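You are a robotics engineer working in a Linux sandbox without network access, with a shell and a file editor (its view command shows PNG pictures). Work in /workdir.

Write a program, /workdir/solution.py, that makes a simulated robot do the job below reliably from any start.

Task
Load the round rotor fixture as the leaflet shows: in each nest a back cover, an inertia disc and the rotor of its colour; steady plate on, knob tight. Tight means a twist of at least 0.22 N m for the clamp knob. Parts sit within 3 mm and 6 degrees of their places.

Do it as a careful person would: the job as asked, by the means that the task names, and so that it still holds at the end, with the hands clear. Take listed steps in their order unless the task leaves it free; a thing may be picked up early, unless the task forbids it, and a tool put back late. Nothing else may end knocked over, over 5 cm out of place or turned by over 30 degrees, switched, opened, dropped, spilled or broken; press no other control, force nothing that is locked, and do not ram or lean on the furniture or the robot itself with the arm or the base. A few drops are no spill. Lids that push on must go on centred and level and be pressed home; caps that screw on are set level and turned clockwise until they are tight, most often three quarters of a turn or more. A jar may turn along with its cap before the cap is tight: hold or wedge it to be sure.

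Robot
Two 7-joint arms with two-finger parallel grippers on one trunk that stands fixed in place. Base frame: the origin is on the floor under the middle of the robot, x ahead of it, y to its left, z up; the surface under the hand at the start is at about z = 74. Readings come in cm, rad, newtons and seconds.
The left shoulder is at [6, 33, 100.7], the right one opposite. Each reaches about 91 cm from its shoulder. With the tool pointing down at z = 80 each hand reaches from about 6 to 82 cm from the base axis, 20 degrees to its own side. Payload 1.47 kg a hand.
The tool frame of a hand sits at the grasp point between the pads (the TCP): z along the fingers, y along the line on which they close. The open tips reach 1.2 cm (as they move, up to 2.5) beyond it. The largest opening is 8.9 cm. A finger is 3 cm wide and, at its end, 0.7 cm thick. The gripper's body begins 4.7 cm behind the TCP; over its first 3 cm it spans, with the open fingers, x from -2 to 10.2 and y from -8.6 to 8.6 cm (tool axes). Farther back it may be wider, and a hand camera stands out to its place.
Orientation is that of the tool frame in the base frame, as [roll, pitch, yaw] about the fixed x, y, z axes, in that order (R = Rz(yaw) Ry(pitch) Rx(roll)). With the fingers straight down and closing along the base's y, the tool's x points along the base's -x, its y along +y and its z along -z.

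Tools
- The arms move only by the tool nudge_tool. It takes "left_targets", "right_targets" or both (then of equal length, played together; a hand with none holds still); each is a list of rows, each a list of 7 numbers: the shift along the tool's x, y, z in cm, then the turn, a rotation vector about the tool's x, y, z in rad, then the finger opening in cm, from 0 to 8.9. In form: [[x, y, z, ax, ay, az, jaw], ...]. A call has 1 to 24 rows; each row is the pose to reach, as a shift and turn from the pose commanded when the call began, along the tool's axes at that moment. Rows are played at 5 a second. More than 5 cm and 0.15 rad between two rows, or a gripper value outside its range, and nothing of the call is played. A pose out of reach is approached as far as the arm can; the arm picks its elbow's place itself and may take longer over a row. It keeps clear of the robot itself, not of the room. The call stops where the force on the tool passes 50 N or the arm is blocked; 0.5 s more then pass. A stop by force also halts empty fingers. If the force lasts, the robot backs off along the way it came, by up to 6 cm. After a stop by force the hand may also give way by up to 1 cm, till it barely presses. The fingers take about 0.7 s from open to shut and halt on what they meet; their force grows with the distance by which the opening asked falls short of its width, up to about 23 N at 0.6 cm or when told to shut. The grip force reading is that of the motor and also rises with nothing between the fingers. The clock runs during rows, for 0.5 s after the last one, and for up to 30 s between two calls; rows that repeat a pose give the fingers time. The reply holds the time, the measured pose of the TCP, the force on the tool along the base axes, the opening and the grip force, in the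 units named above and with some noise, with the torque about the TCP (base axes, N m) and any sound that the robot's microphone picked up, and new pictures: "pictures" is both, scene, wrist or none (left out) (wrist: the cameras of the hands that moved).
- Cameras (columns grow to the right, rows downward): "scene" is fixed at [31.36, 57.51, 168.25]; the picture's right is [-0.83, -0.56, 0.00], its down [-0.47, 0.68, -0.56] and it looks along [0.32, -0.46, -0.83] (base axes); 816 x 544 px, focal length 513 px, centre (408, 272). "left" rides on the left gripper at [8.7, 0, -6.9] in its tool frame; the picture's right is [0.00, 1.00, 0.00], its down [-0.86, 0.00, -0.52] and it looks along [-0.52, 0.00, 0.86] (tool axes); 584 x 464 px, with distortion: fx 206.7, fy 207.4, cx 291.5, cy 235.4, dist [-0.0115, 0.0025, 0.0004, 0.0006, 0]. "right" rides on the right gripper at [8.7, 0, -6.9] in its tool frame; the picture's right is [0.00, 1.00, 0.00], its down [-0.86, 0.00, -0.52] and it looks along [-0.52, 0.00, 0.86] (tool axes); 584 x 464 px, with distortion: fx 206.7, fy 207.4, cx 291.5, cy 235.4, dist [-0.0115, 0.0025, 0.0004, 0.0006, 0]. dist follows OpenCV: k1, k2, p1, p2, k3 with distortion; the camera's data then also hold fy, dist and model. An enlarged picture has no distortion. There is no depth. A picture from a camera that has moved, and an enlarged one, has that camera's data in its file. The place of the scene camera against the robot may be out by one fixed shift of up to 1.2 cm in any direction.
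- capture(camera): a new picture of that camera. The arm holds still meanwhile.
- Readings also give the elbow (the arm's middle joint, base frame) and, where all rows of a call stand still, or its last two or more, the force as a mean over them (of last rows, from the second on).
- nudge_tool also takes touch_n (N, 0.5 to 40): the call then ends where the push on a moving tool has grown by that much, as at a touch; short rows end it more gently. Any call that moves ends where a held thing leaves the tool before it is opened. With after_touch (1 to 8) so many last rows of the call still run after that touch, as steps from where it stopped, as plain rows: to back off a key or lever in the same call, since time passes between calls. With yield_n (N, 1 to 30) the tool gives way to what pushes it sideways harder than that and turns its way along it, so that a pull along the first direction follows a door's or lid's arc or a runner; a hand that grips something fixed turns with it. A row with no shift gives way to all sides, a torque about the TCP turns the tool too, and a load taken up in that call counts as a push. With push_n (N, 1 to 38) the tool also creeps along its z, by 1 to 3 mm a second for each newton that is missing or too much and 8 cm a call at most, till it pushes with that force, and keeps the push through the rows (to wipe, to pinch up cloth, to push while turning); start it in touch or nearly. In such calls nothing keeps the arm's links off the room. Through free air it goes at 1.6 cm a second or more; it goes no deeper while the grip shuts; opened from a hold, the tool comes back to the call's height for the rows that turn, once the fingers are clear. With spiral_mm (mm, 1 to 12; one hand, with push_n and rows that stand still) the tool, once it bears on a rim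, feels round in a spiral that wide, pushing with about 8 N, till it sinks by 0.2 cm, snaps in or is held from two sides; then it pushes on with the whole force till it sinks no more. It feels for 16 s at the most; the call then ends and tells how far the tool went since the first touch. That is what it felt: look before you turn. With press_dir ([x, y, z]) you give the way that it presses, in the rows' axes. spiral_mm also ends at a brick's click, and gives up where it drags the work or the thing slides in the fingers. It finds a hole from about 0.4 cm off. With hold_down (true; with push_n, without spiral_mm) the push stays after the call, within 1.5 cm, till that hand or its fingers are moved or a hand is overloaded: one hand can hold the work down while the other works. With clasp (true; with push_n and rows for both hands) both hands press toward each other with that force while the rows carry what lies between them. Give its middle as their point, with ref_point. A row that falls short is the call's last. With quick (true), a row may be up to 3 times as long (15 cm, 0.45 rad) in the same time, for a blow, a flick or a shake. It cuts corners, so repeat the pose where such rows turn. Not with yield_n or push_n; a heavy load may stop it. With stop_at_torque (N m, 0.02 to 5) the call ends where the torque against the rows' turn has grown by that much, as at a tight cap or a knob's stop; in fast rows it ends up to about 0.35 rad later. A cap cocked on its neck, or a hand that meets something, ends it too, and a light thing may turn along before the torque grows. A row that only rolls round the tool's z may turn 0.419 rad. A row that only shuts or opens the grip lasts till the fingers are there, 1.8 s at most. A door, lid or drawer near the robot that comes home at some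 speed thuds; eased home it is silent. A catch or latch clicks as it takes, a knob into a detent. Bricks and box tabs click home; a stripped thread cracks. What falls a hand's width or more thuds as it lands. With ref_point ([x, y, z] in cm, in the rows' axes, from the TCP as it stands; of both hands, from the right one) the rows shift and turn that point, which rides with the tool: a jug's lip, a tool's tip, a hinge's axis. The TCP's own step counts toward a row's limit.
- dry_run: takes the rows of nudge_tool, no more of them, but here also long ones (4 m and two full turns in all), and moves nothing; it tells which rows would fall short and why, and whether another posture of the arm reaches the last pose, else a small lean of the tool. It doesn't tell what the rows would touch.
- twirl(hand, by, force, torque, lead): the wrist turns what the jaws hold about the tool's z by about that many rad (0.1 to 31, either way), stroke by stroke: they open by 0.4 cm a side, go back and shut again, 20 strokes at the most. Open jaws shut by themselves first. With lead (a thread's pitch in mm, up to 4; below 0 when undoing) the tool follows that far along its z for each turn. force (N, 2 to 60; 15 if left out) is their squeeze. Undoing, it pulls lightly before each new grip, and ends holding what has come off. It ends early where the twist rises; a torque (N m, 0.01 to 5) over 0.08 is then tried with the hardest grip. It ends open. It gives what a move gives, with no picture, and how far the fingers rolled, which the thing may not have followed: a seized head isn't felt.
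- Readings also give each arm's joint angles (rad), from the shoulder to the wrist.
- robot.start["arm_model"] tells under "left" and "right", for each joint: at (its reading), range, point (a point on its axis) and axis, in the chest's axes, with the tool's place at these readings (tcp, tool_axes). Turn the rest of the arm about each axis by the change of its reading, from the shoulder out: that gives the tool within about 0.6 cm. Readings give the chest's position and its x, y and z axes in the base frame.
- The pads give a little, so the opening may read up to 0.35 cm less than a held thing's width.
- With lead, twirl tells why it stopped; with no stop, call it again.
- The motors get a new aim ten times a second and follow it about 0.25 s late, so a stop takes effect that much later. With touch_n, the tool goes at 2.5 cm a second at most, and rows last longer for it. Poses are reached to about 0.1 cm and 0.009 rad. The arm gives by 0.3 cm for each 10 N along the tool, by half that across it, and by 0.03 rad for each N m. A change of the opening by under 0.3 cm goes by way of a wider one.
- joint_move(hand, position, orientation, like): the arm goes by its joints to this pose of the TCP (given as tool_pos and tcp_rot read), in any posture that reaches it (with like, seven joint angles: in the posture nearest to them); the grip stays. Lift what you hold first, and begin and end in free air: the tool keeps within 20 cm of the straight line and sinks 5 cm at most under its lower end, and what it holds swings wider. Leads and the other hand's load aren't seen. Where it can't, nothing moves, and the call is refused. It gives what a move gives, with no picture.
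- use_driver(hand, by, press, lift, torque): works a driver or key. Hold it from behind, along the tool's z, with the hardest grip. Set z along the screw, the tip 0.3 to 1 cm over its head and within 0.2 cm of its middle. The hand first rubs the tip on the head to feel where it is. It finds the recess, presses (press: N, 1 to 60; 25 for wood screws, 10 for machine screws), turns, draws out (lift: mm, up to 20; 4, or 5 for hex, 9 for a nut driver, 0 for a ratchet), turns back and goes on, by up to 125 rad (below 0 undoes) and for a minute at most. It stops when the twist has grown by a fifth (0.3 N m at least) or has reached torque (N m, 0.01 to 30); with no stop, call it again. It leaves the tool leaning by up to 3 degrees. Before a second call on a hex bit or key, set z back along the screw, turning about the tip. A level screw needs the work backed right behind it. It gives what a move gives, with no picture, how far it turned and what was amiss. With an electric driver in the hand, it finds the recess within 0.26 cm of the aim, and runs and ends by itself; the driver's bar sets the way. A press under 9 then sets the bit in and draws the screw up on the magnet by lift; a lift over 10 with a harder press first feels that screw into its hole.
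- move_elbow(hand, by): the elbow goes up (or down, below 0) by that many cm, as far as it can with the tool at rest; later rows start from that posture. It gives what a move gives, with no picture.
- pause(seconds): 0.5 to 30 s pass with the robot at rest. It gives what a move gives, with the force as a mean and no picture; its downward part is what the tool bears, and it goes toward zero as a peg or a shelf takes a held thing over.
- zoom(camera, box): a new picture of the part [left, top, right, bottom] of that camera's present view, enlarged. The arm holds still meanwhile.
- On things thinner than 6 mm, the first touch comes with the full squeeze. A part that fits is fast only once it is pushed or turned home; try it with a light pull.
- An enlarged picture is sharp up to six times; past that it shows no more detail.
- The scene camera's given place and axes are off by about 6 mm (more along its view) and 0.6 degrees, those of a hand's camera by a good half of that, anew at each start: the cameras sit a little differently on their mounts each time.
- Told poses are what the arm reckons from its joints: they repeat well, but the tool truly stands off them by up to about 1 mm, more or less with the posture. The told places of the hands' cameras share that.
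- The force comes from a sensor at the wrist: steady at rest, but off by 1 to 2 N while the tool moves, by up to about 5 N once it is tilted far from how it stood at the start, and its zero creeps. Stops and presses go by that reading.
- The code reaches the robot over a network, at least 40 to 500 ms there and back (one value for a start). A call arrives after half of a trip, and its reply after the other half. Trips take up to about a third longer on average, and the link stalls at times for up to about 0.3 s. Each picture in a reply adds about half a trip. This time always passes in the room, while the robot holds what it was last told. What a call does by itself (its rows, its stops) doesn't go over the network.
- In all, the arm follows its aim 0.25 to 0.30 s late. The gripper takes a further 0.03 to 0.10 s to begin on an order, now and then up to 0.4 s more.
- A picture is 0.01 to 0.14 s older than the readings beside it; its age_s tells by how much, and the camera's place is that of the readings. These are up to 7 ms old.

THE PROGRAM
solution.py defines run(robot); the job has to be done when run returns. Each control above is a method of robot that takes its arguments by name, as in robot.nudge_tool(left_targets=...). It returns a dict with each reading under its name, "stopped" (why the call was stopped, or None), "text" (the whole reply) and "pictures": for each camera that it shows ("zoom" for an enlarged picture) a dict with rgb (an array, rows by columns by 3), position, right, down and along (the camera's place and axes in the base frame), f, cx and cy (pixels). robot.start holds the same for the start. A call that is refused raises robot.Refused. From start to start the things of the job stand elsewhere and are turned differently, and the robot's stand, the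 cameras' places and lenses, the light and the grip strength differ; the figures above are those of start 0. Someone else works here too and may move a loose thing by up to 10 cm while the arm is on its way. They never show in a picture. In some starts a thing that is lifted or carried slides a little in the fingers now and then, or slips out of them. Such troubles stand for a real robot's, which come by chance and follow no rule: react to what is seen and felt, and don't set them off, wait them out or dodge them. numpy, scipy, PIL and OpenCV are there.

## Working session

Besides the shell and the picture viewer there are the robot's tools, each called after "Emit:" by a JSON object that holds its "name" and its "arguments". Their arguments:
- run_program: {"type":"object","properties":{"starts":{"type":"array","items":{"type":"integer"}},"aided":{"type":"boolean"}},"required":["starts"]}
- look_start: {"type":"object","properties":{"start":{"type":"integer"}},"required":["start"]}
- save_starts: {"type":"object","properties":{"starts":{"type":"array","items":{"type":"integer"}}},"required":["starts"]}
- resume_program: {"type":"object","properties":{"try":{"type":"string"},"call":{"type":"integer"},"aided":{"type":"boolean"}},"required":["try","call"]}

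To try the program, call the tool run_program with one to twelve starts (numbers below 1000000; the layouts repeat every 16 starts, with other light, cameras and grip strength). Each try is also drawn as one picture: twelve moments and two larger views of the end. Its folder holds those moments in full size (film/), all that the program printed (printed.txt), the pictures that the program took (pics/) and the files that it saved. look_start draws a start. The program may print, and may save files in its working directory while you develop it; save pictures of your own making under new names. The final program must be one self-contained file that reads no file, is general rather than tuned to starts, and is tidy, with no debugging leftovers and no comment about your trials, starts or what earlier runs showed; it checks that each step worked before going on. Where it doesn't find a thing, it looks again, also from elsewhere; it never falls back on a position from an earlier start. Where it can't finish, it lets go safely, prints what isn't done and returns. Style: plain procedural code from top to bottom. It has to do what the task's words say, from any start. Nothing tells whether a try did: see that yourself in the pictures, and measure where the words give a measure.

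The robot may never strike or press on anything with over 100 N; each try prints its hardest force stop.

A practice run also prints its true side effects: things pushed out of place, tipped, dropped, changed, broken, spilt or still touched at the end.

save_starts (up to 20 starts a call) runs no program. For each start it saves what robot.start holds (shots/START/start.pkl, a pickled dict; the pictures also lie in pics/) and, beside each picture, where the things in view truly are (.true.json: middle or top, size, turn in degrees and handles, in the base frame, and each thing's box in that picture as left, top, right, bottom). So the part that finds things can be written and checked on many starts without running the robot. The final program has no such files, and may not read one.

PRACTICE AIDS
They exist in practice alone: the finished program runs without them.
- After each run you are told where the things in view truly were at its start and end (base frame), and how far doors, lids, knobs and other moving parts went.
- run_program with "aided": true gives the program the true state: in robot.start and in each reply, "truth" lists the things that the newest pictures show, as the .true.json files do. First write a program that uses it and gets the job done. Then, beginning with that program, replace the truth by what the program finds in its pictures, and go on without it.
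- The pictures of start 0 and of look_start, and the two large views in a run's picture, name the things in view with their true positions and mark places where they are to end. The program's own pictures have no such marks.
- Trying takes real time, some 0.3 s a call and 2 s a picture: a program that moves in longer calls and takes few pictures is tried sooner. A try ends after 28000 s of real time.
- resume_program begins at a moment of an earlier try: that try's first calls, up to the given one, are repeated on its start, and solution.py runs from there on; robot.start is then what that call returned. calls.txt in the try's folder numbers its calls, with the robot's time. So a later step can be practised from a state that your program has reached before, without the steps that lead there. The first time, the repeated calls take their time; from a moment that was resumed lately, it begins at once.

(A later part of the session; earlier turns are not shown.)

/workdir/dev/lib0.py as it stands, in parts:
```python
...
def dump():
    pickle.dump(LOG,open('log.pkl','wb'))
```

```bash
cd /workdir; head -36 runs/009_start0/printed.txt | cut -c1-200; ls runs/009_start0/pics; cat runs/009_start0/pics/*zoom*.json | head -30
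```

```text
time: 5.2
left_tool_pos: [62.07, 7.89, 96.1]
left_tcp_rot: [3.138, 0.0, -0.003]
left_ft_force: [-0.1, -0.2, 0.1]
left_wrist_torque: [0.04, -0.04, 0.01]
left_finger_gap: 5.0
left_finger_force: 0.0
left_joint angles: [0.853, 0.581, -0.614, 1.361, 0.337, 1.3, 0.227]
left_elbow: [21.21, 20.09, 122.79]
right_tool_pos: [35.39, -16.69, 118.64]
right_tcp_rot: [-3.141, 0.0, -3.14]
right_ft_force: [0.1, 0.0, -0.1]
right_wrist_torque: [0.0, 0.02, 0.0]
right_finger_gap: 8.88
right_finger_force: 0.0
right_joint angles: [1.227, -0.469, -0.482, 1.784, -0.215, 1.775, -2.396]
right_elbow: [5.2, -42.39, 128.91]
left joints allow a turn about the tool's z of: [3.491, -3.142]
chest position: [0.01, 0.0, 100.71]
chest axes: [[1.0, 0.0, 0.0], [0.0, 1.0, -0.0001], [0.0, 0.0001, 1.0]]
first t5.2 [ 0.07 -0.11  0.1 ] [-0.004  0.    -0.003]
 pause t6.9 [ 0.06 -0.13 -0.03] [-0.004  0.    -0.001]
 pause t10.5 [ 0.06 -0.13 -0.03] [-0.004  0.    -0.001]
[3, 0, 0] t12.8 [-0.06 -0.05  0.  ] [-0.004  0.    -0.001]
  pause t14.4 [-0.04 -0.09 -0.01] [-0.004  0.    -0.003]
[-3, 0, 0] t16.7 [-0.04 -0.15  0.03] [-0.004  0.002 -0.003]
  pause t18.3 [-0.07 -0.14  0.  ] [-0.004  0.    -0.001]
[0, 3, 0] t22.0 [-0.02 -0.09  0.01] [-0.004  0.    -0.001]
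  pause t23.7 [-0.03 -0.09  0.02] [-0.004  0.    -0.001]
[0, -3, 0] t25.9 [-0.01 -0.1   0.04] [-0.004  0.    -0.003]
  pause t27.6 [-0.01 -0.11  0.02] [-0.004  0.    -0.001]
[0, 0, 3] t29.9 [-0.01 -0.14 -0.02] [-0.002  0.002 -0.003]
  pause t31.6 [ 0.01 -0.1   0.02] [-0.004  0.    -0.001]
[0, 0, 3] t33.7 [-0.05 -0.08  0.09] [-0.004  0.    -0.003]
  pause t35.4 [-0.05 -0.08  0.08] [-0.004  0.    -0.001]
[0.2, 0, 0] t37.1 [ 0.04 -0.08  0.02] [-0.004  0.    -0.001]
000_left.json
000_left.png
000_right.json
000_right.png
000_scene.json
000_scene.png
054_zoom.json
054_zoom.png
055_zoom.json
055_zoom.png
056_left.json
056_left.png
{"position": [70.81, 8.14, 100.91], "right": [-0.0022, -1.0, 0.0018], "down": [-0.8563, 0.0028, 0.5164], "along": [-0.5164, -0.0004, -0.8563], "f": 594.7, "cx": 559.4, "cy": 623.5, "age_s": 0.098}{"position": [70.81, 8.14, 100.91], "right": [-0.0022, -1.0, 0.0018], "down": [-0.8563, 0.0028, 0.5164], "along": [-0.5164, -0.0004, -0.8563], "f": 472.3, "cx": 619.0, "cy": 428.5, "age_s": 0.084}
```

```bash
cd /workdir; python3 - <<'EOF'
import pickle, numpy as np
from scipy.spatial.transform import Rotation as Rot
np.set_printoptions(precision=3,suppress=True,linewidth=160)
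for s in range(16):
    st=pickle.load(open(f'shots/{s}/start.pkl','rb'))
    o=[]
    for h in ('left','right'):
        pic=st['pictures'][h]; R=Rot.from_euler('xyz',st[h+'_tcp_rot']).as_matrix()
        o+= [R.T@(pic['position']-st[h+'_tool_pos']), R.T@pic['along'], round(st[h+'_joint angles'][6],2), st[h+'_tcp_rot'][2]]
    print(s,*o)
print(st.keys()); print(st['arm_model']['left'])
EOF
```

```text
0 [ 8.79   0.005 -6.89 ] [-0.518 -0.     0.855] -2.4 3.14 [ 8.75  0.02 -7.03] [-0.518  0.002  0.855] -2.4 -3.14
1 [ 8.71  -0.071 -6.87 ] [-0.517  0.001  0.856] -2.42 3.141 [ 8.73  -0.041 -7.03 ] [-0.517  0.     0.856] 2.38 -3.141
2 [ 8.747  0.118 -6.911] [-0.517 -0.     0.856] -2.51 -3.141 [ 8.72  0.1  -7.06] [-0.518  0.     0.855] -2.44 -3.14
3 [ 8.76   0.097 -6.91 ] [-0.516 -0.001  0.856] -2.54 -3.14 [ 8.754  0.078 -7.042] [-0.518 -0.002  0.855] -2.39 3.142
4 [ 8.54   0.031 -6.93 ] [-0.516  0.001  0.857] -2.46 3.141 [ 8.593  0.031 -7.029] [-0.516  0.001  0.857] 2.34 -3.141
5 [ 8.75  -0.109 -6.95 ] [-0.516  0.     0.856] -2.37 -3.14 [ 8.71  -0.074 -7.02 ] [-0.517 -0.001  0.856] -2.37 3.142
6 [ 8.52  -0.091 -6.88 ] [-0.517  0.001  0.856] -2.44 -3.14 [ 8.58  -0.038 -7.01 ] [-0.518  0.001  0.855] 2.31 3.141
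7 [ 8.601 -0.125 -6.9  ] [-0.516 -0.002  0.857] -2.46 -3.138 [ 8.66  -0.092 -7.04 ] [-0.517 -0.001  0.856] 2.25 3.141
8 [ 8.73   0.093 -6.89 ] [-0.518  0.001  0.856] -2.43 -3.14 [ 8.72   0.041 -7.05 ] [-0.518  0.001  0.855] 2.38 3.141
9 [ 8.766  0.015 -6.908] [-0.516 -0.002  0.856] -2.44 3.14 [ 8.73   0.035 -6.99 ] [-0.517 -0.002  0.856] -2.39 -3.14
10 [ 8.536  0.045 -6.907] [-0.516  0.002  0.856] -2.35 -3.14 [ 8.59  0.03 -7.05] [-0.517  0.002  0.856] 2.47 -3.14
11 [ 8.8   -0.008 -6.91 ] [-0.518  0.001  0.856] -2.41 3.141 [ 8.73   0.007 -7.02 ] [-0.518  0.001  0.856] -2.47 -3.14
12 [ 8.57   0.093 -6.89 ] [-0.518  0.001  0.855] -2.43 -3.14 [ 8.59   0.057 -7.02 ] [-0.518  0.     0.855] -2.39 3.14
13 [ 8.76  -0.034 -6.92 ] [-0.517 -0.001  0.856] -2.36 3.142 [ 8.763 -0.041 -6.999] [-0.518 -0.001  0.855] 2.45 -3.141
14 [ 8.67   0.155 -6.87 ] [-0.516 -0.001  0.856] -2.47 -3.14 [ 8.714  0.095 -7.042] [-0.517  0.     0.856] -2.38 -3.14
15 [ 8.69  -0.133 -6.9  ] [-0.516  0.     0.857] -2.54 3.14 [ 8.724 -0.088 -7.033] [-0.517  0.     0.856] -2.4 -3.141
dict_keys(['stopped', 'text', 'time', 'left_tool_pos', 'left_tcp_rot', 'left_ft_force', 'left_wrist_torque', 'left_finger_gap', 'left_finger_force', 'left_joint angles', 'left_elbow', 'right_tool_pos', 'right_tcp_rot', 'right_ft_force', 'right_wrist_torque', 'right_finger_gap', 'right_finger_force', 'right_joint angles', 'right_elbow', 'chest position', 'chest axes', 'pictures', 'arm_model'])
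{'at': [0.7299, -0.37315, -0.13125, 1.91306, -0.04869, 1.60012, -2.53736], 'range': [[-3.05433, 3.05433], [-2.02458, 2.05949], [-3.05433, 3.05433], [-0.05236, 3.15905], [-3.05433, 3.05433], [-1.65806, 3.10669], [-3.05433, 3.05433]], 'point': [[6.0, 33.0, 0.0], [6.0, 33.0, 0.0], [-1.96, 40.12, 27.28], [2.11, 37.4, 29.18], [30.27, 18.32, 37.88], [30.27, 18.32, 37.88], [36.51, 14.01, 28.17]], 'axis': [[0.0, 0.0, -1.0], [0.6668, 0.7453, 0.0], [0.2717, -0.2431, -0.9312], [0.5703, 0.8201, -0.0477], [-0.8214, 0.5696, -0.028], [0.5698, 0.8218, 0.0009], [0.0005, -0.0014, 1.0]], 'slides': [False, False, False, False, False, False, False], 'tcp': [36.51, 14.03, 13.19], 'tool_axes': [[-1.0, 0.002, 0.0005], [0.002, 1.0, 0.0014], [-0.0005, 0.0014, -1.0]]}
```

```bash
cd /workdir; python3 - <<'EOF'
import pickle, numpy as np
np.set_printoptions(precision=3,suppress=True,linewidth=160)
L=sum([pickle.load(open(f'runs/00{i}_start0/log.pkl','rb')) for i in (4,5,7)],[])
for h in ('left','right'):
    E=[e for e in L if e['h']==h]
    A=np.vstack([np.c_[e['R'],np.eye(3)] for e in E]); b=np.concatenate([e['pic']['position']-e['p'] for e in E])
    x=np.linalg.lstsq(A,b,rcond=None)[0]; r=(b-A@x).reshape(-1,3)
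    print(h,len(E),x,r.std(0))
    for e,rr in list(zip(E,r))[:22]:
        print('  ',e['tag'],e['p'],'az %.0f'%np.degrees(np.arctan2(e['R'][1,0],e['R'][0,0])),e['R'].T@(e['pic']['position']-e['p']),rr, e['R'].T@e['pic']['right'])
EOF
```

```text
left 39 [ 8.67  -0.006 -6.917 -0.142  0.005 -0.022] [0.024 0.02  0.034]
   fix [63.11  2.95 99.43] az 180 [ 8.83   0.005 -6.92 ] [-0.018  0.007  0.025] [0.001 1.    0.   ]
   fix [58.94 -0.29 97.32] az 122 [ 8.743 -0.111 -6.873] [ 0.015  0.003 -0.022] [-0.001  1.    -0.001]
   fix [58.89 -0.32 97.25] az 121 [ 8.7   -0.094 -6.872] [ 0.052 -0.024 -0.024] [-0.  1. -0.]
   fix [58.92 -0.2  97.3 ] az 121 [ 8.747 -0.085 -6.94 ] [0.035 0.02  0.045] [-0.     1.    -0.001]
   fix [55.08  6.34 97.15] az -60 [ 8.625  0.116 -6.907] [ 0.014 -0.027  0.012] [0.001 1.    0.001]
   fix [60.1   8.27 99.52] az -120 [ 8.751  0.139 -6.892] [-0.024 -0.003 -0.002] [-0.     1.     0.002]
   fix [ 50.32  -8.31 100.67] az -120 [ 8.742  0.104 -6.9  ] [ 0.011 -0.012  0.005] [0.    1.    0.001]
   fix [51.05 13.39 99.07] az 120 [ 8.735 -0.152 -6.898] [-0.016 -0.021  0.002] [ 0.     1.    -0.002]
   fix [48.68  9.25 99.1 ] az 144 [ 8.768 -0.11  -6.9  ] [ 0.002 -0.031  0.005] [ 0.002  1.    -0.001]
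   fix [36.46  3.84 95.6 ] az 175 [ 8.797 -0.022 -6.928] [ 0.015 -0.009  0.004] [-0.001  1.    -0.   ]
   cover [64.53 33.14 82.22] az 180 [ 8.789  0.007 -6.886] [ 0.023  0.009 -0.009] [-0.     1.    -0.001]
   cover [54.06 33.1  82.85] az 180 [ 8.81   0.012 -6.89 ] [ 0.002  0.014 -0.005] [0. 1. 0.]
   cover [55.79 24.38 82.14] az 90 [ 8.695 -0.166 -6.902] [-0.017  0.019  0.008] [-0.     1.    -0.002]
   cover [55.69 34.71 82.77] az 90 [ 8.69  -0.127 -6.91 ] [0.022 0.015 0.015] [ 0.     1.    -0.001]
   cover [57.25 33.14 82.87] az -0 [ 8.56   0.003 -6.88 ] [ 0.032 -0.013 -0.015] [0.001 1.    0.001]
   disc [25.28 33.19 82.03] az 0 [ 8.514 -0.001 -6.883] [-0.014 -0.011 -0.012] [0. 1. 0.]
   disc [35.5  33.31 82.86] az -0 [ 8.5   -0.008 -6.9  ] [-0.028 -0.002  0.005] [0. 1. 0.]
   disc [33.85 24.58 82.12] az 90 [ 8.66  -0.162 -6.92 ] [-0.014 -0.015  0.025] [ 0.001  1.    -0.001]
   disc [33.89 34.92 82.82] az 90 [ 8.69  -0.142 -6.91 ] [0.006 0.015 0.015] [ 0.001  1.    -0.001]
   disc [32.3  33.3  82.85] az 180 [ 8.806  0.007 -6.898] [0.006 0.009 0.002] [-0.  1. -0.]
   post [51.7   0.6  89.81] az -180 [ 8.784  0.002 -7.003] [-0.     0.002  0.015] [-0.  1.  0.]
   post [44.43  0.45 86.08] az 180 [ 8.813 -0.006 -6.986] [-0.015 -0.004 -0.004] [ 0.001  1.    -0.003]
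right 41 [ 8.665  0.008 -6.932 -0.102 -0.004  0.114] [0.024 0.036 0.052]
   fix [63.12  2.96 99.5 ] az -180 [ 8.75   0.005 -7.06 ] [0.017 0.    0.014] [ 0.001  1.    -0.   ]
   fix [57.   -3.1  99.53] az 90 [ 8.68 -0.09 -7.03] [ 0.004  0.019 -0.016] [ 0.     1.    -0.001]
   fix [50.95  3.01 99.44] az 0 [ 8.578 -0.001 -7.026] [ 0.014  0.013 -0.02 ] [0.001 1.    0.002]
   fix [60.01  8.23 99.45] az -120 [ 8.722  0.112 -7.046] [-0.016  0.005  0.   ] [-0.001  1.    -0.   ]
   plate [ 50.86 -12.01  90.12] az -90 [ 8.682  0.093 -7.065] [ 0.016 -0.012  0.018] [0.001 1.    0.001]
   plate [ 42.27 -20.8   90.11] az 0 [ 8.556  0.005 -7.057] [-0.008  0.007  0.012] [-0.     1.     0.002]
   plate [ 50.82 -29.51  90.18] az 90 [ 8.665 -0.088 -7.034] [ 0.005  0.004 -0.012] [ 0.002  1.    -0.   ]
   plate [ 59.56 -20.84  90.02] az -180 [ 8.754  0.014 -7.073] [0.013 0.01  0.027] [-0.     1.    -0.001]
   plate [ 49.3  -20.76  82.91] az 180 [ 8.764  0.004 -7.053] [ 0.003 -0.001  0.007] [ 0.001  1.    -0.   ]
   plate [ 59.59 -20.77  82.03] az 180 [ 8.776  0.016 -7.038] [-0.009  0.011 -0.009] [ 0.001  1.    -0.001]
   rotor [ 52.9  -28.37  85.69] az 180 [ 8.704 -0.034 -7.088] [-0.009 -0.038  0.003] [ 0.     1.    -0.001]
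   rotor [ 55.74 -28.39  95.42] az -180 [ 8.769  0.022 -7.066] [-0.003  0.017  0.02 ] [ 0.  1. -0.]
   rotor [ 73.81 -28.23  96.36] az 180 [ 8.789 -0.013 -7.006] [-0.023 -0.017 -0.04 ] [ 0.001  1.    -0.001]
   rotor [ 65.11 -23.09  98.28] az 90 [ 8.684 -0.124 -7.063] [-0.031  0.022  0.017] [ 0.001  1.    -0.001]
   knob [ 74.57 -27.77  97.45] az -180 [ 8.794  0.013 -7.032] [-0.027  0.008 -0.013] [-0.     1.    -0.001]
   knob [ 75.25 -26.82  95.65] az 150 [ 8.729 -0.035 -7.044] [ 0.024 -0.002 -0.002] [-0.     1.    -0.001]
   hand [ 45.  -16.9 114.7] az -90 [ 8.601  0.091 -7.018] [ 0.019 -0.012 -0.008] [ 0.002  1.    -0.   ]
   hand [ 45.03 -16.93 114.76] az -90 [ 8.573  0.112 -6.995] [-0.002  0.025 -0.004] [0.001 1.    0.001]
   hand [ 45.03 -16.94 114.77] az -90 [ 8.594  0.112 -7.004] [-0.002  0.003 -0.013] [0.001 1.    0.001]
   hand [ 45.03 -16.93 114.77] az -90 [ 8.594  0.112 -7.004] [-0.002  0.003 -0.013] [0.001 1.    0.001]
   hand [ 45.03 -16.91 114.66] az -90 [ 8.595  0.114 -6.992] [-0.004  0.012 -0.022] [0.001 1.    0.001]
   plate [ 44.45 -20.78  77.46] az 180 [ 8.724 -0.016 -7.059] [-0.    -0.02  -0.017] [ 0.001  1.    -0.002]
```

```bash
cd /workdir; cat > dev/collect.py <<'EOF'
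import numpy as np, cv2, pickle
from scipy.spatial.transform import Rotation
SIDE={'left':1,'right':-1}; now={}; aim={}; JAW={'left':8.9,'right':8.9}; LOG=[]; TRUTH={}
def note(r):
    now.update({k:v for k,v in r.items() if k!='pictures'})
    for t in r.get('truth') or []: TRUTH[(t['name'],tuple(t['centre']))]=t
    return r
def rigid(q):
    T=np.eye(4); T[:3,:3]=Rotation.from_euler('xyz',q[3:]).as_matrix(); T[:3,3]=q[:3]; return T
def down(x,y,z,az,tilt=0): return np.array([x,y,z,np.pi,-tilt,az],float)
def measured(h):
    q=np.r_[now[h+'_tool_pos'],now[h+'_tcp_rot']]
    q[3:]+=2*np.pi*np.round((aim[h][3:]-q[3:])/2/np.pi); return q
def go(robot,h,q,step=4,**kw):
    a=aim[h]; n=max(1,int(np.ceil(max(np.linalg.norm((q-a)[:3])/step,np.linalg.norm((q-a)[3:])/0.14))))
    W=[a+(q-a)*i/n for i in range(1,n+1)]
    for k in range(0,n,24):
        B=np.linalg.inv(rigid(aim[h])); D=[B@rigid(w) for w in W[k:k+24]]
        rows=[np.r_[d[:3,3],Rotation.from_matrix(d[:3,:3]).as_rotvec(),JAW[h]].tolist() for d in D]
        r=note(robot.nudge_tool(**{h+'_targets':rows},**kw)); aim[h]=W[k:k+24][-1]
        if r['stopped'] or np.linalg.norm((measured(h)-aim[h])[:3])>0.5:
            print('STOP',h,q.round(1),r['stopped'],(measured(h)-aim[h]).round(2)); aim[h]=measured(h); return
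def photo(robot,h,centre,half,tag,scale=None,zs=(0,0)):
    note(robot.pause(seconds=0.5))
    half=np.ones(2)*half
    P=np.array([[centre[0]+i*half[0],centre[1]+j*half[1],centre[2]+z] for i in(-1,1) for j in(-1,1) for z in zs])
    T=rigid(measured(h)); d=(P-T[:3,3])@T[:3,:3]-[8.7,0,-6.9]; z=np.maximum(d@[-.517,0,.856],3)
    uv=np.c_[291.5+206.7*d[:,1]/z,235.4+206.7*(d@[-.856,0,-.517])/z].clip([0,0],[584,464])
    lo,hi=uv.min(0),uv.max(0); size=np.array([584,462.])
    s=scale or min(6,(size/(hi-lo)).min()); t=size/s; n=np.ceil((hi-lo)/t-1e-6).astype(int); pics=[]
    for i in range(n[0]):
        for j in range(n[1]):
            c=(lo+hi)/2+(np.array([i,j])-(n-1)/2)*t*0.97; c=c.clip(t/2,[584,464]-t/2)
            r=robot.zoom(camera=h,box=[int(x) for x in np.r_[c-t/2,c+t/2].round()]); note(r) if 0 else None
            for th in r.get('truth') or []: TRUTH[(th['name'],tuple(th['centre']))]=th
            pics.append(r['pictures']['zoom'])
    LOG.append(dict(tag=tag,h=h,aim=aim[h].copy(),q=measured(h),pics=pics,centre=np.array(centre),gap=now[h+'_finger_gap'],joints=now[h+'_joint angles']))
    return pics
def fixture(pics):
    X,Y=np.meshgrid(np.arange(40,80,.2),np.arange(-25,25,.2),indexing='ij'); O=np.zeros(X.shape+(3,),np.float32)
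    for p in pics:
        d=(np.dstack([X,Y,X*0+76.9])-p['position'])@np.array([p['right'],p['down'],p['along']]).T
        u=(p['cx']+p['f']*d[...,0]/d[...,2]).astype(np.float32); v=(p['cy']+p['f']*d[...,1]/d[...,2]).astype(np.float32)
        m=(u>1)&(u<582)&(v>1)&(v<460); O[m]=cv2.remap(p['rgb'],u,v,1)[m]
    L=np.log(O+15); rr=np.hypot(*np.mgrid[-22:23,-22:23])*.2; K=((rr>2.9)&(rr<3.9))*1.0; K/=K.sum(); out=[]
    for w in ([.5,.5,-1],[1,-1,0]):
        t=(L@np.array(w)).astype(np.float32); t=cv2.morphologyEx(t,cv2.MORPH_TOPHAT,np.ones((6,6))); out.append(cv2.filter2D(t,-1,K))
    S=np.roll(out[0],(-33,0),(0,1))*np.roll(out[1],(16,-29),(0,1)); k=np.unravel_index(S.argmax(),S.shape)
    return np.array([X[k],Y[k],76.6])
def within(h,P,lim):
    s=np.array([6,33*SIDE[h]]); d=P[:2]-s; n=np.linalg.norm(d); return s+d*min(1,lim/n)
def run(robot):
    note(robot.start)
    for h in SIDE:
        s=np.sign(now[h+'_joint angles'][6])
        print(h,now[h+'_joint angles'][6],now[h+'_tcp_rot'])
        aim[h]=down(*now[h+'_tool_pos'],np.pi*s); aim[h]=measured(h)
    home={h:down(45,24*SIDE[h],120,aim[h][5]) for h in SIDE}; pics=[]
    for h in SIDE:
        go(robot,h,home[h]); print(h,now[h+'_joint angles'])
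    for h in SIDE:
        pics+=photo(robot,h,[55,22*SIDE[h],74],[27,36],'survey',3.0)
    F=fixture(pics[:len(LOG[0]['pics'])]); print('fixture',F)
    for h in SIDE: go(robot,h,down(35,40*SIDE[h],110,0))
    for h in SIDE:
        for az,tilt in ((-2.2,0),(-0.8,0.3),(0.7,0.3),(2.0,0.0),(2.0,-0.3)):
            e=np.array([np.cos(az),np.sin(az)])
            p=within(h,F[:2]+e*(2-25*tilt),62 if tilt*e[0]>=0 else 57)
            go(robot,h,down(*p,97,az,tilt)); photo(robot,h,F,10.5,'fix')
        go(robot,h,down(35,40*SIDE[h],110,0))
    first=True
    for h in SIDE:
        for (name,c),t in sorted(TRUTH.items()):
            if 'leaflet' in name or 'holder' in name or (('cover' in name or 'disc' in name)!=(h=='left')): continue
            top=t['foot_top_z'][1]; b=np.arctan2(c[1]-33*SIDE[h],c[0]-6); far=np.hypot(c[0]-6,c[1]-33*SIDE[h])>68
            az,tilt=(b,0.35) if far else (np.random.uniform(-1.5,1.5),0)
            q=down(c[0],c[1],top+(4 if 'rotor' in name else 6 if 'plate' not in name else 8),az,tilt)
            hi=q.copy(); hi[:2]=within(h,q,64); hi[2]=97; go(robot,h,hi)
            if abs(q[0]-F[0])<17 and abs(q[1]-F[1])<17: q[2]=95; q[:2]=within(h,q,66)
            elif h=='right': q[2]=max(q[2],91 if (c[0]>50 or 'rotor' in name) else 84)
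            go(robot,h,q); photo(robot,h,[c[0],c[1],top],{'steady plate':10}.get(name,4.2),name,zs=(0,74-top)); LOG[-1]['truth']=t
            if first and c[0]<62 and q[2]<90 and now['time']<1e9 and abs(F[0]-58.4)<1 and abs(F[1]-.5)<.7:
                first=False
                for k in range(12):
                    go(robot,h,aim[h]+np.r_[.04*(k<6),.04*(k>=6),0,0,0,0]); photo(robot,h,[c[0],c[1],top],4.2,'step'); LOG[-1]['truth']=t
            go(robot,h,hi)
        go(robot,h,down(35,40*SIDE[h],110,0))
    pickle.dump(dict(log=LOG,truth=list(TRUTH.values()),F=F),open('log.pkl','wb'))
EOF
cp dev/collect.py solution.py
```

```text
(no output)
```

Emit:
{"name": "run_program", "arguments": {"starts": [0,1], "aided": true}}

```text
start 0: the program ran to its end; ended at 175 s after 139 calls; force stops 0; side effects: none; picture: runs/010_start0/film.png
truly, at the start (base frame, cm): small back cover middle [66.7, 22.5, 74.9], turned -89.0 degrees; small inertia disc middle [73.4, -2.6, 74.7], turned -49.0 degrees; red banded short rotor middle [64.9, -34.3, 80.8], turned -92.0 degrees; small back cover middle [55.7, 33.1, 74.9], turned -116.0 degrees; small inertia disc middle [59.3, 18.4, 74.7], turned -73.0 degrees; yellow banded short rotor middle [65.3, -22.3, 80.8], turned -92.0 degrees; small back cover middle [60.7, 43.3, 74.9], turned -56.0 degrees; small inertia disc middle [33.9, 33.3, 74.7], turned 99.0 degrees; blue banded short rotor middle [65.1, -28.3, 80.8], turned -92.0 degrees; steady plate middle [50.9, -20.8, 75.1], turned 14.0 degrees; clamp knob middle [77.3, -27.2, 75.2], turned -112.0 degrees
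truly, at the end (base frame, cm): small back cover middle [66.7, 22.5, 74.9], turned -89.0 degrees; small inertia disc middle [73.4, -2.6, 74.7], turned -49.0 degrees; red banded short rotor middle [64.9, -34.3, 80.8], turned -92.0 degrees; small back cover middle [55.7, 33.1, 74.9], turned -116.0 degrees; small inertia disc middle [59.3, 18.4, 74.7], turned -73.0 degrees; yellow banded short rotor middle [65.3, -22.3, 80.8], turned -92.0 degrees; small back cover middle [60.7, 43.3, 74.9], turned -56.0 degrees; small inertia disc middle [33.9, 33.3, 74.7], turned 99.0 degrees; blue banded short rotor middle [65.1, -28.3, 80.8], turned -92.0 degrees; steady plate middle [50.9, -20.8, 75.1], turned 14.0 degrees; clamp knob middle [77.3, -27.2, 75.2], turned -112.0 degrees
left -2.402 [-3.14, 0.0, 3.14]
right -2.396 [-3.141, 0.0, -3.14]
left [1.148, -0.243, -0.749, 1.538, -0.164, 1.78, -2.766]
right [1.197, -0.255, -0.782, 1.538, -0.182, 1.785, -2.751]
fixture [58.2  0.2 76.6]
STOP right [ 35.  -40.  110.    3.1   0.    0. ] None [ 5.78  9.24  5.67  0.    0.   -1.81]
STOP right [54.4  4.1 97.   3.1 -0.3 -0.8] None [ 2.26 -5.03  0.15 -0.    0.26 -1.24]
STOP right [54.  -3.3 97.   3.1 -0.3  0.7] None [ 2.56  2.54  0.04 -0.    0.26 -2.75]
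STOP right [57.2  1.9 97.   3.1 -0.   2. ] None [-0.55 -2.26  0.04 -0.   -0.03  2.93]
STOP right [52.8  7.6 97.   3.1  0.3  2. ] None [ 0.97 -2.15  0.13 -0.01 -0.08  0.54]

start 1: the program ran to its end; ended at 148 s after 104 calls; force stops 0; side effects: none; picture: runs/010_start1/film.png
truly, at the start (base frame, cm): small back cover middle [57.2, 14.2, 74.9], turned -102.0 degrees; small inertia disc middle [39.6, 3.9, 74.7], turned 141.0 degrees; red banded short rotor middle [65.7, -41.0, 80.8], turned -104.0 degrees; small back cover middle [42.4, 14.3, 74.9], turned -84.0 degrees; small inertia disc middle [67.9, 21.2, 74.7], turned -87.0 degrees; yellow banded short rotor middle [68.6, -29.4, 80.8], turned -104.0 degrees; small back cover middle [38.9, 39.5, 74.9], turned -162.0 degrees; small inertia disc middle [63.3, 38.2, 74.7], turned 128.0 degrees; blue banded short rotor middle [67.1, -35.2, 80.8], turned -104.0 degrees; steady plate middle [44.3, -38.5, 75.1], turned -119.0 degrees; clamp knob middle [43.4, -17.6, 75.2], turned -68.0 degrees
truly, at the end (base frame, cm): small back cover middle [57.2, 14.2, 74.9], turned -102.0 degrees; small inertia disc middle [39.6, 3.9, 74.7], turned 141.0 degrees; red banded short rotor middle [65.7, -41.0, 80.8], turned -104.0 degrees; small back cover middle [42.4, 14.3, 74.9], turned -84.0 degrees; small inertia disc middle [67.9, 21.2, 74.7], turned -87.0 degrees; yellow banded short rotor middle [68.6, -29.4, 80.8], turned -104.0 degrees; small back cover middle [38.9, 39.5, 74.9], turned -162.0 degrees; small inertia disc middle [63.3, 38.2, 74.7], turned 128.0 degrees; blue banded short rotor middle [67.1, -35.2, 80.8], turned -104.0 degrees; steady plate middle [44.3, -38.5,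 75.1], turned -119.0 degrees; clamp knob middle [43.4, -17.6, 75.2], turned -68.0 degrees
left -2.423 [3.141, 0.0, 3.141]
right 2.379 [3.141, 0.0, -3.141]
left [1.07, -0.229, -0.691, 1.539, -0.147, 1.778, -2.78]
right [-1.115, -0.393, 0.981, 1.525, 0.335, 1.833, 3.061]
fixture [58.2 -4.  76.6]
STOP right [ 35.  -40.  110.    3.1   0.    0. ] None [ 6.54 10.34  6.44  0.    0.    2.03]
STOP right [57.  -5.6 97.   3.1  0.  -2.2] None [-12.08 -18.62  15.03   0.     0.    -3.01]
```

```bash
cd /workdir; python3 - <<'EOF'
s=open('dev/collect.py').read()
s=s.replace("s=np.sign(now[h+'_joint angles'][6])","s=np.sign(now[h+'_joint angles'][6])*SIDE[h]")
s=s.replace("home={h:down(45,24*SIDE[h],120,aim[h][5]) for h in SIDE}","home={h:down(49,32*SIDE[h],118,np.pi/2*SIDE[h]) for h in SIDE}")
s=s.replace("        print(h,now[h+'_joint angles'][6],now[h+'_tcp_rot'])\n","")
s=s.replace("go(robot,h,home[h]); print(h,now[h+'_joint angles'])","go(robot,h,home[h])")
s=s.replace("((-2.2,0),(-0.8,0.3),(0.7,0.3),(2.0,0.0),(2.0,-0.3)):\n","((-2.2,0),(-0.8,0.3),(0.7,0.3),(2.0,0.0),(2.0,-0.3)):\n            az+=np.arctan2(F[1]-33*SIDE[h],F[0]-6)\n")
open('dev/collect.py','w').write(s)
EOF
cp dev/collect.py solution.py
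```

```text
(no output)
```

Emit:
{"name": "run_program", "arguments": {"starts": [0,1], "aided": true}}

```text
start 0: the program ran to its end; ended at 186 s after 141 calls; force stops 0; side effects: none; picture: runs/011_start0/film.png
truly, at the start (base frame, cm): small back cover middle [66.7, 22.5, 74.9], turned -89.0 degrees; small inertia disc middle [73.4, -2.6, 74.7], turned -49.0 degrees; red banded short rotor middle [64.9, -34.3, 80.8], turned -92.0 degrees; small back cover middle [55.7, 33.1, 74.9], turned -116.0 degrees; small inertia disc middle [59.3, 18.4, 74.7], turned -73.0 degrees; yellow banded short rotor middle [65.3, -22.3, 80.8], turned -92.0 degrees; small back cover middle [60.7, 43.3, 74.9], turned -56.0 degrees; small inertia disc middle [33.9, 33.3, 74.7], turned 99.0 degrees; blue banded short rotor middle [65.1, -28.3, 80.8], turned -92.0 degrees; steady plate middle [50.9, -20.8, 75.1], turned 14.0 degrees; clamp knob middle [77.3, -27.2, 75.2], turned -112.0 degrees
truly, at the end (base frame, cm): small back cover middle [66.7, 22.5, 74.9], turned -89.0 degrees; small inertia disc middle [73.4, -2.6, 74.7], turned -49.0 degrees; red banded short rotor middle [64.9, -34.3, 80.8], turned -92.0 degrees; small back cover middle [55.7, 33.1, 74.9], turned -116.0 degrees; small inertia disc middle [59.3, 18.4, 74.7], turned -73.0 degrees; yellow banded short rotor middle [65.3, -22.3, 80.8], turned -92.0 degrees; small back cover middle [60.7, 43.3, 74.9], turned -56.0 degrees; small inertia disc middle [33.9, 33.3, 74.7], turned 99.0 degrees; blue banded short rotor middle [65.1, -28.3, 80.8], turned -92.0 degrees; steady plate middle [50.9, -20.8, 75.1], turned 14.0 degrees; clamp knob middle [77.3, -27.2, 75.2],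 turned -112.0 degrees
fixture [58.4  0.4 76.6]

start 1: the program ran to its end; ended at 155 s after 104 calls; force stops 0; side effects: none; picture: runs/011_start1/film.png
truly, at the start (base frame, cm): small back cover middle [57.2, 14.2, 74.9], turned -102.0 degrees; small inertia disc middle [39.6, 3.9, 74.7], turned 141.0 degrees; red banded short rotor middle [65.7, -41.0, 80.8], turned -104.0 degrees; small back cover middle [42.4, 14.3, 74.9], turned -84.0 degrees; small inertia disc middle [67.9, 21.2, 74.7], turned -87.0 degrees; yellow banded short rotor middle [68.6, -29.4, 80.8], turned -104.0 degrees; small back cover middle [38.9, 39.5, 74.9], turned -162.0 degrees; small inertia disc middle [63.3, 38.2, 74.7], turned 128.0 degrees; blue banded short rotor middle [67.1, -35.2, 80.8], turned -104.0 degrees; steady plate middle [44.3, -38.5, 75.1], turned -119.0 degrees; clamp knob middle [43.4, -17.6, 75.2], turned -68.0 degrees
truly, at the end (base frame, cm): small back cover middle [57.2, 14.2, 74.9], turned -102.0 degrees; small inertia disc middle [39.6, 3.9, 74.7], turned 141.0 degrees; red banded short rotor middle [65.7, -41.0, 80.8], turned -104.0 degrees; small back cover middle [42.4, 14.3, 74.9], turned -84.0 degrees; small inertia disc middle [67.9, 21.2, 74.7], turned -87.0 degrees; yellow banded short rotor middle [68.6, -29.4, 80.8], turned -104.0 degrees; small back cover middle [38.9, 39.5, 74.9], turned -162.0 degrees; small inertia disc middle [63.3, 38.2, 74.7], turned 128.0 degrees; blue banded short rotor middle [67.1, -35.2, 80.8], turned -104.0 degrees; steady plate middle [44.3, -38.5, 75.1], turned -119.0 degrees; clamp knob middle [43.4, -17.6, 75.2], turned -68.0 degrees
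fixture [58.2 -4.  76.6]
```

```bash
cd /workdir; python3 - <<'EOF'
import pickle, numpy as np, cv2
D=pickle.load(open('runs/011_start1/log.pkl','rb'))
print([(e['tag'][:8],len(e['pics'])) for e in D['log']])
ims=[cv2.resize(p['rgb'],(292,231),interpolation=cv2.INTER_AREA) for e in D['log'] for p in e['pics']]
ims+=[ims[0]*0]*(-len(ims)%6)
W=np.vstack([np.hstack(ims[i:i+6]) for i in range(0,len(ims),6)])
cv2.imwrite('/tmp/a.png',W[...,::-1])
EOF
```

```text
[('survey', 4), ('survey', 4), ('fix', 1), ('fix', 1), ('fix', 1), ('fix', 1), ('fix', 1), ('fix', 1), ('fix', 1), ('fix', 1), ('fix', 1), ('fix', 1), ('small ba', 1), ('small ba', 1), ('small ba', 1), ('small in', 1), ('small in', 1), ('small in', 1), ('blue ban', 1), ('clamp kn', 1), ('red band', 1), ('steady p', 1), ('yellow b', 1)]
```

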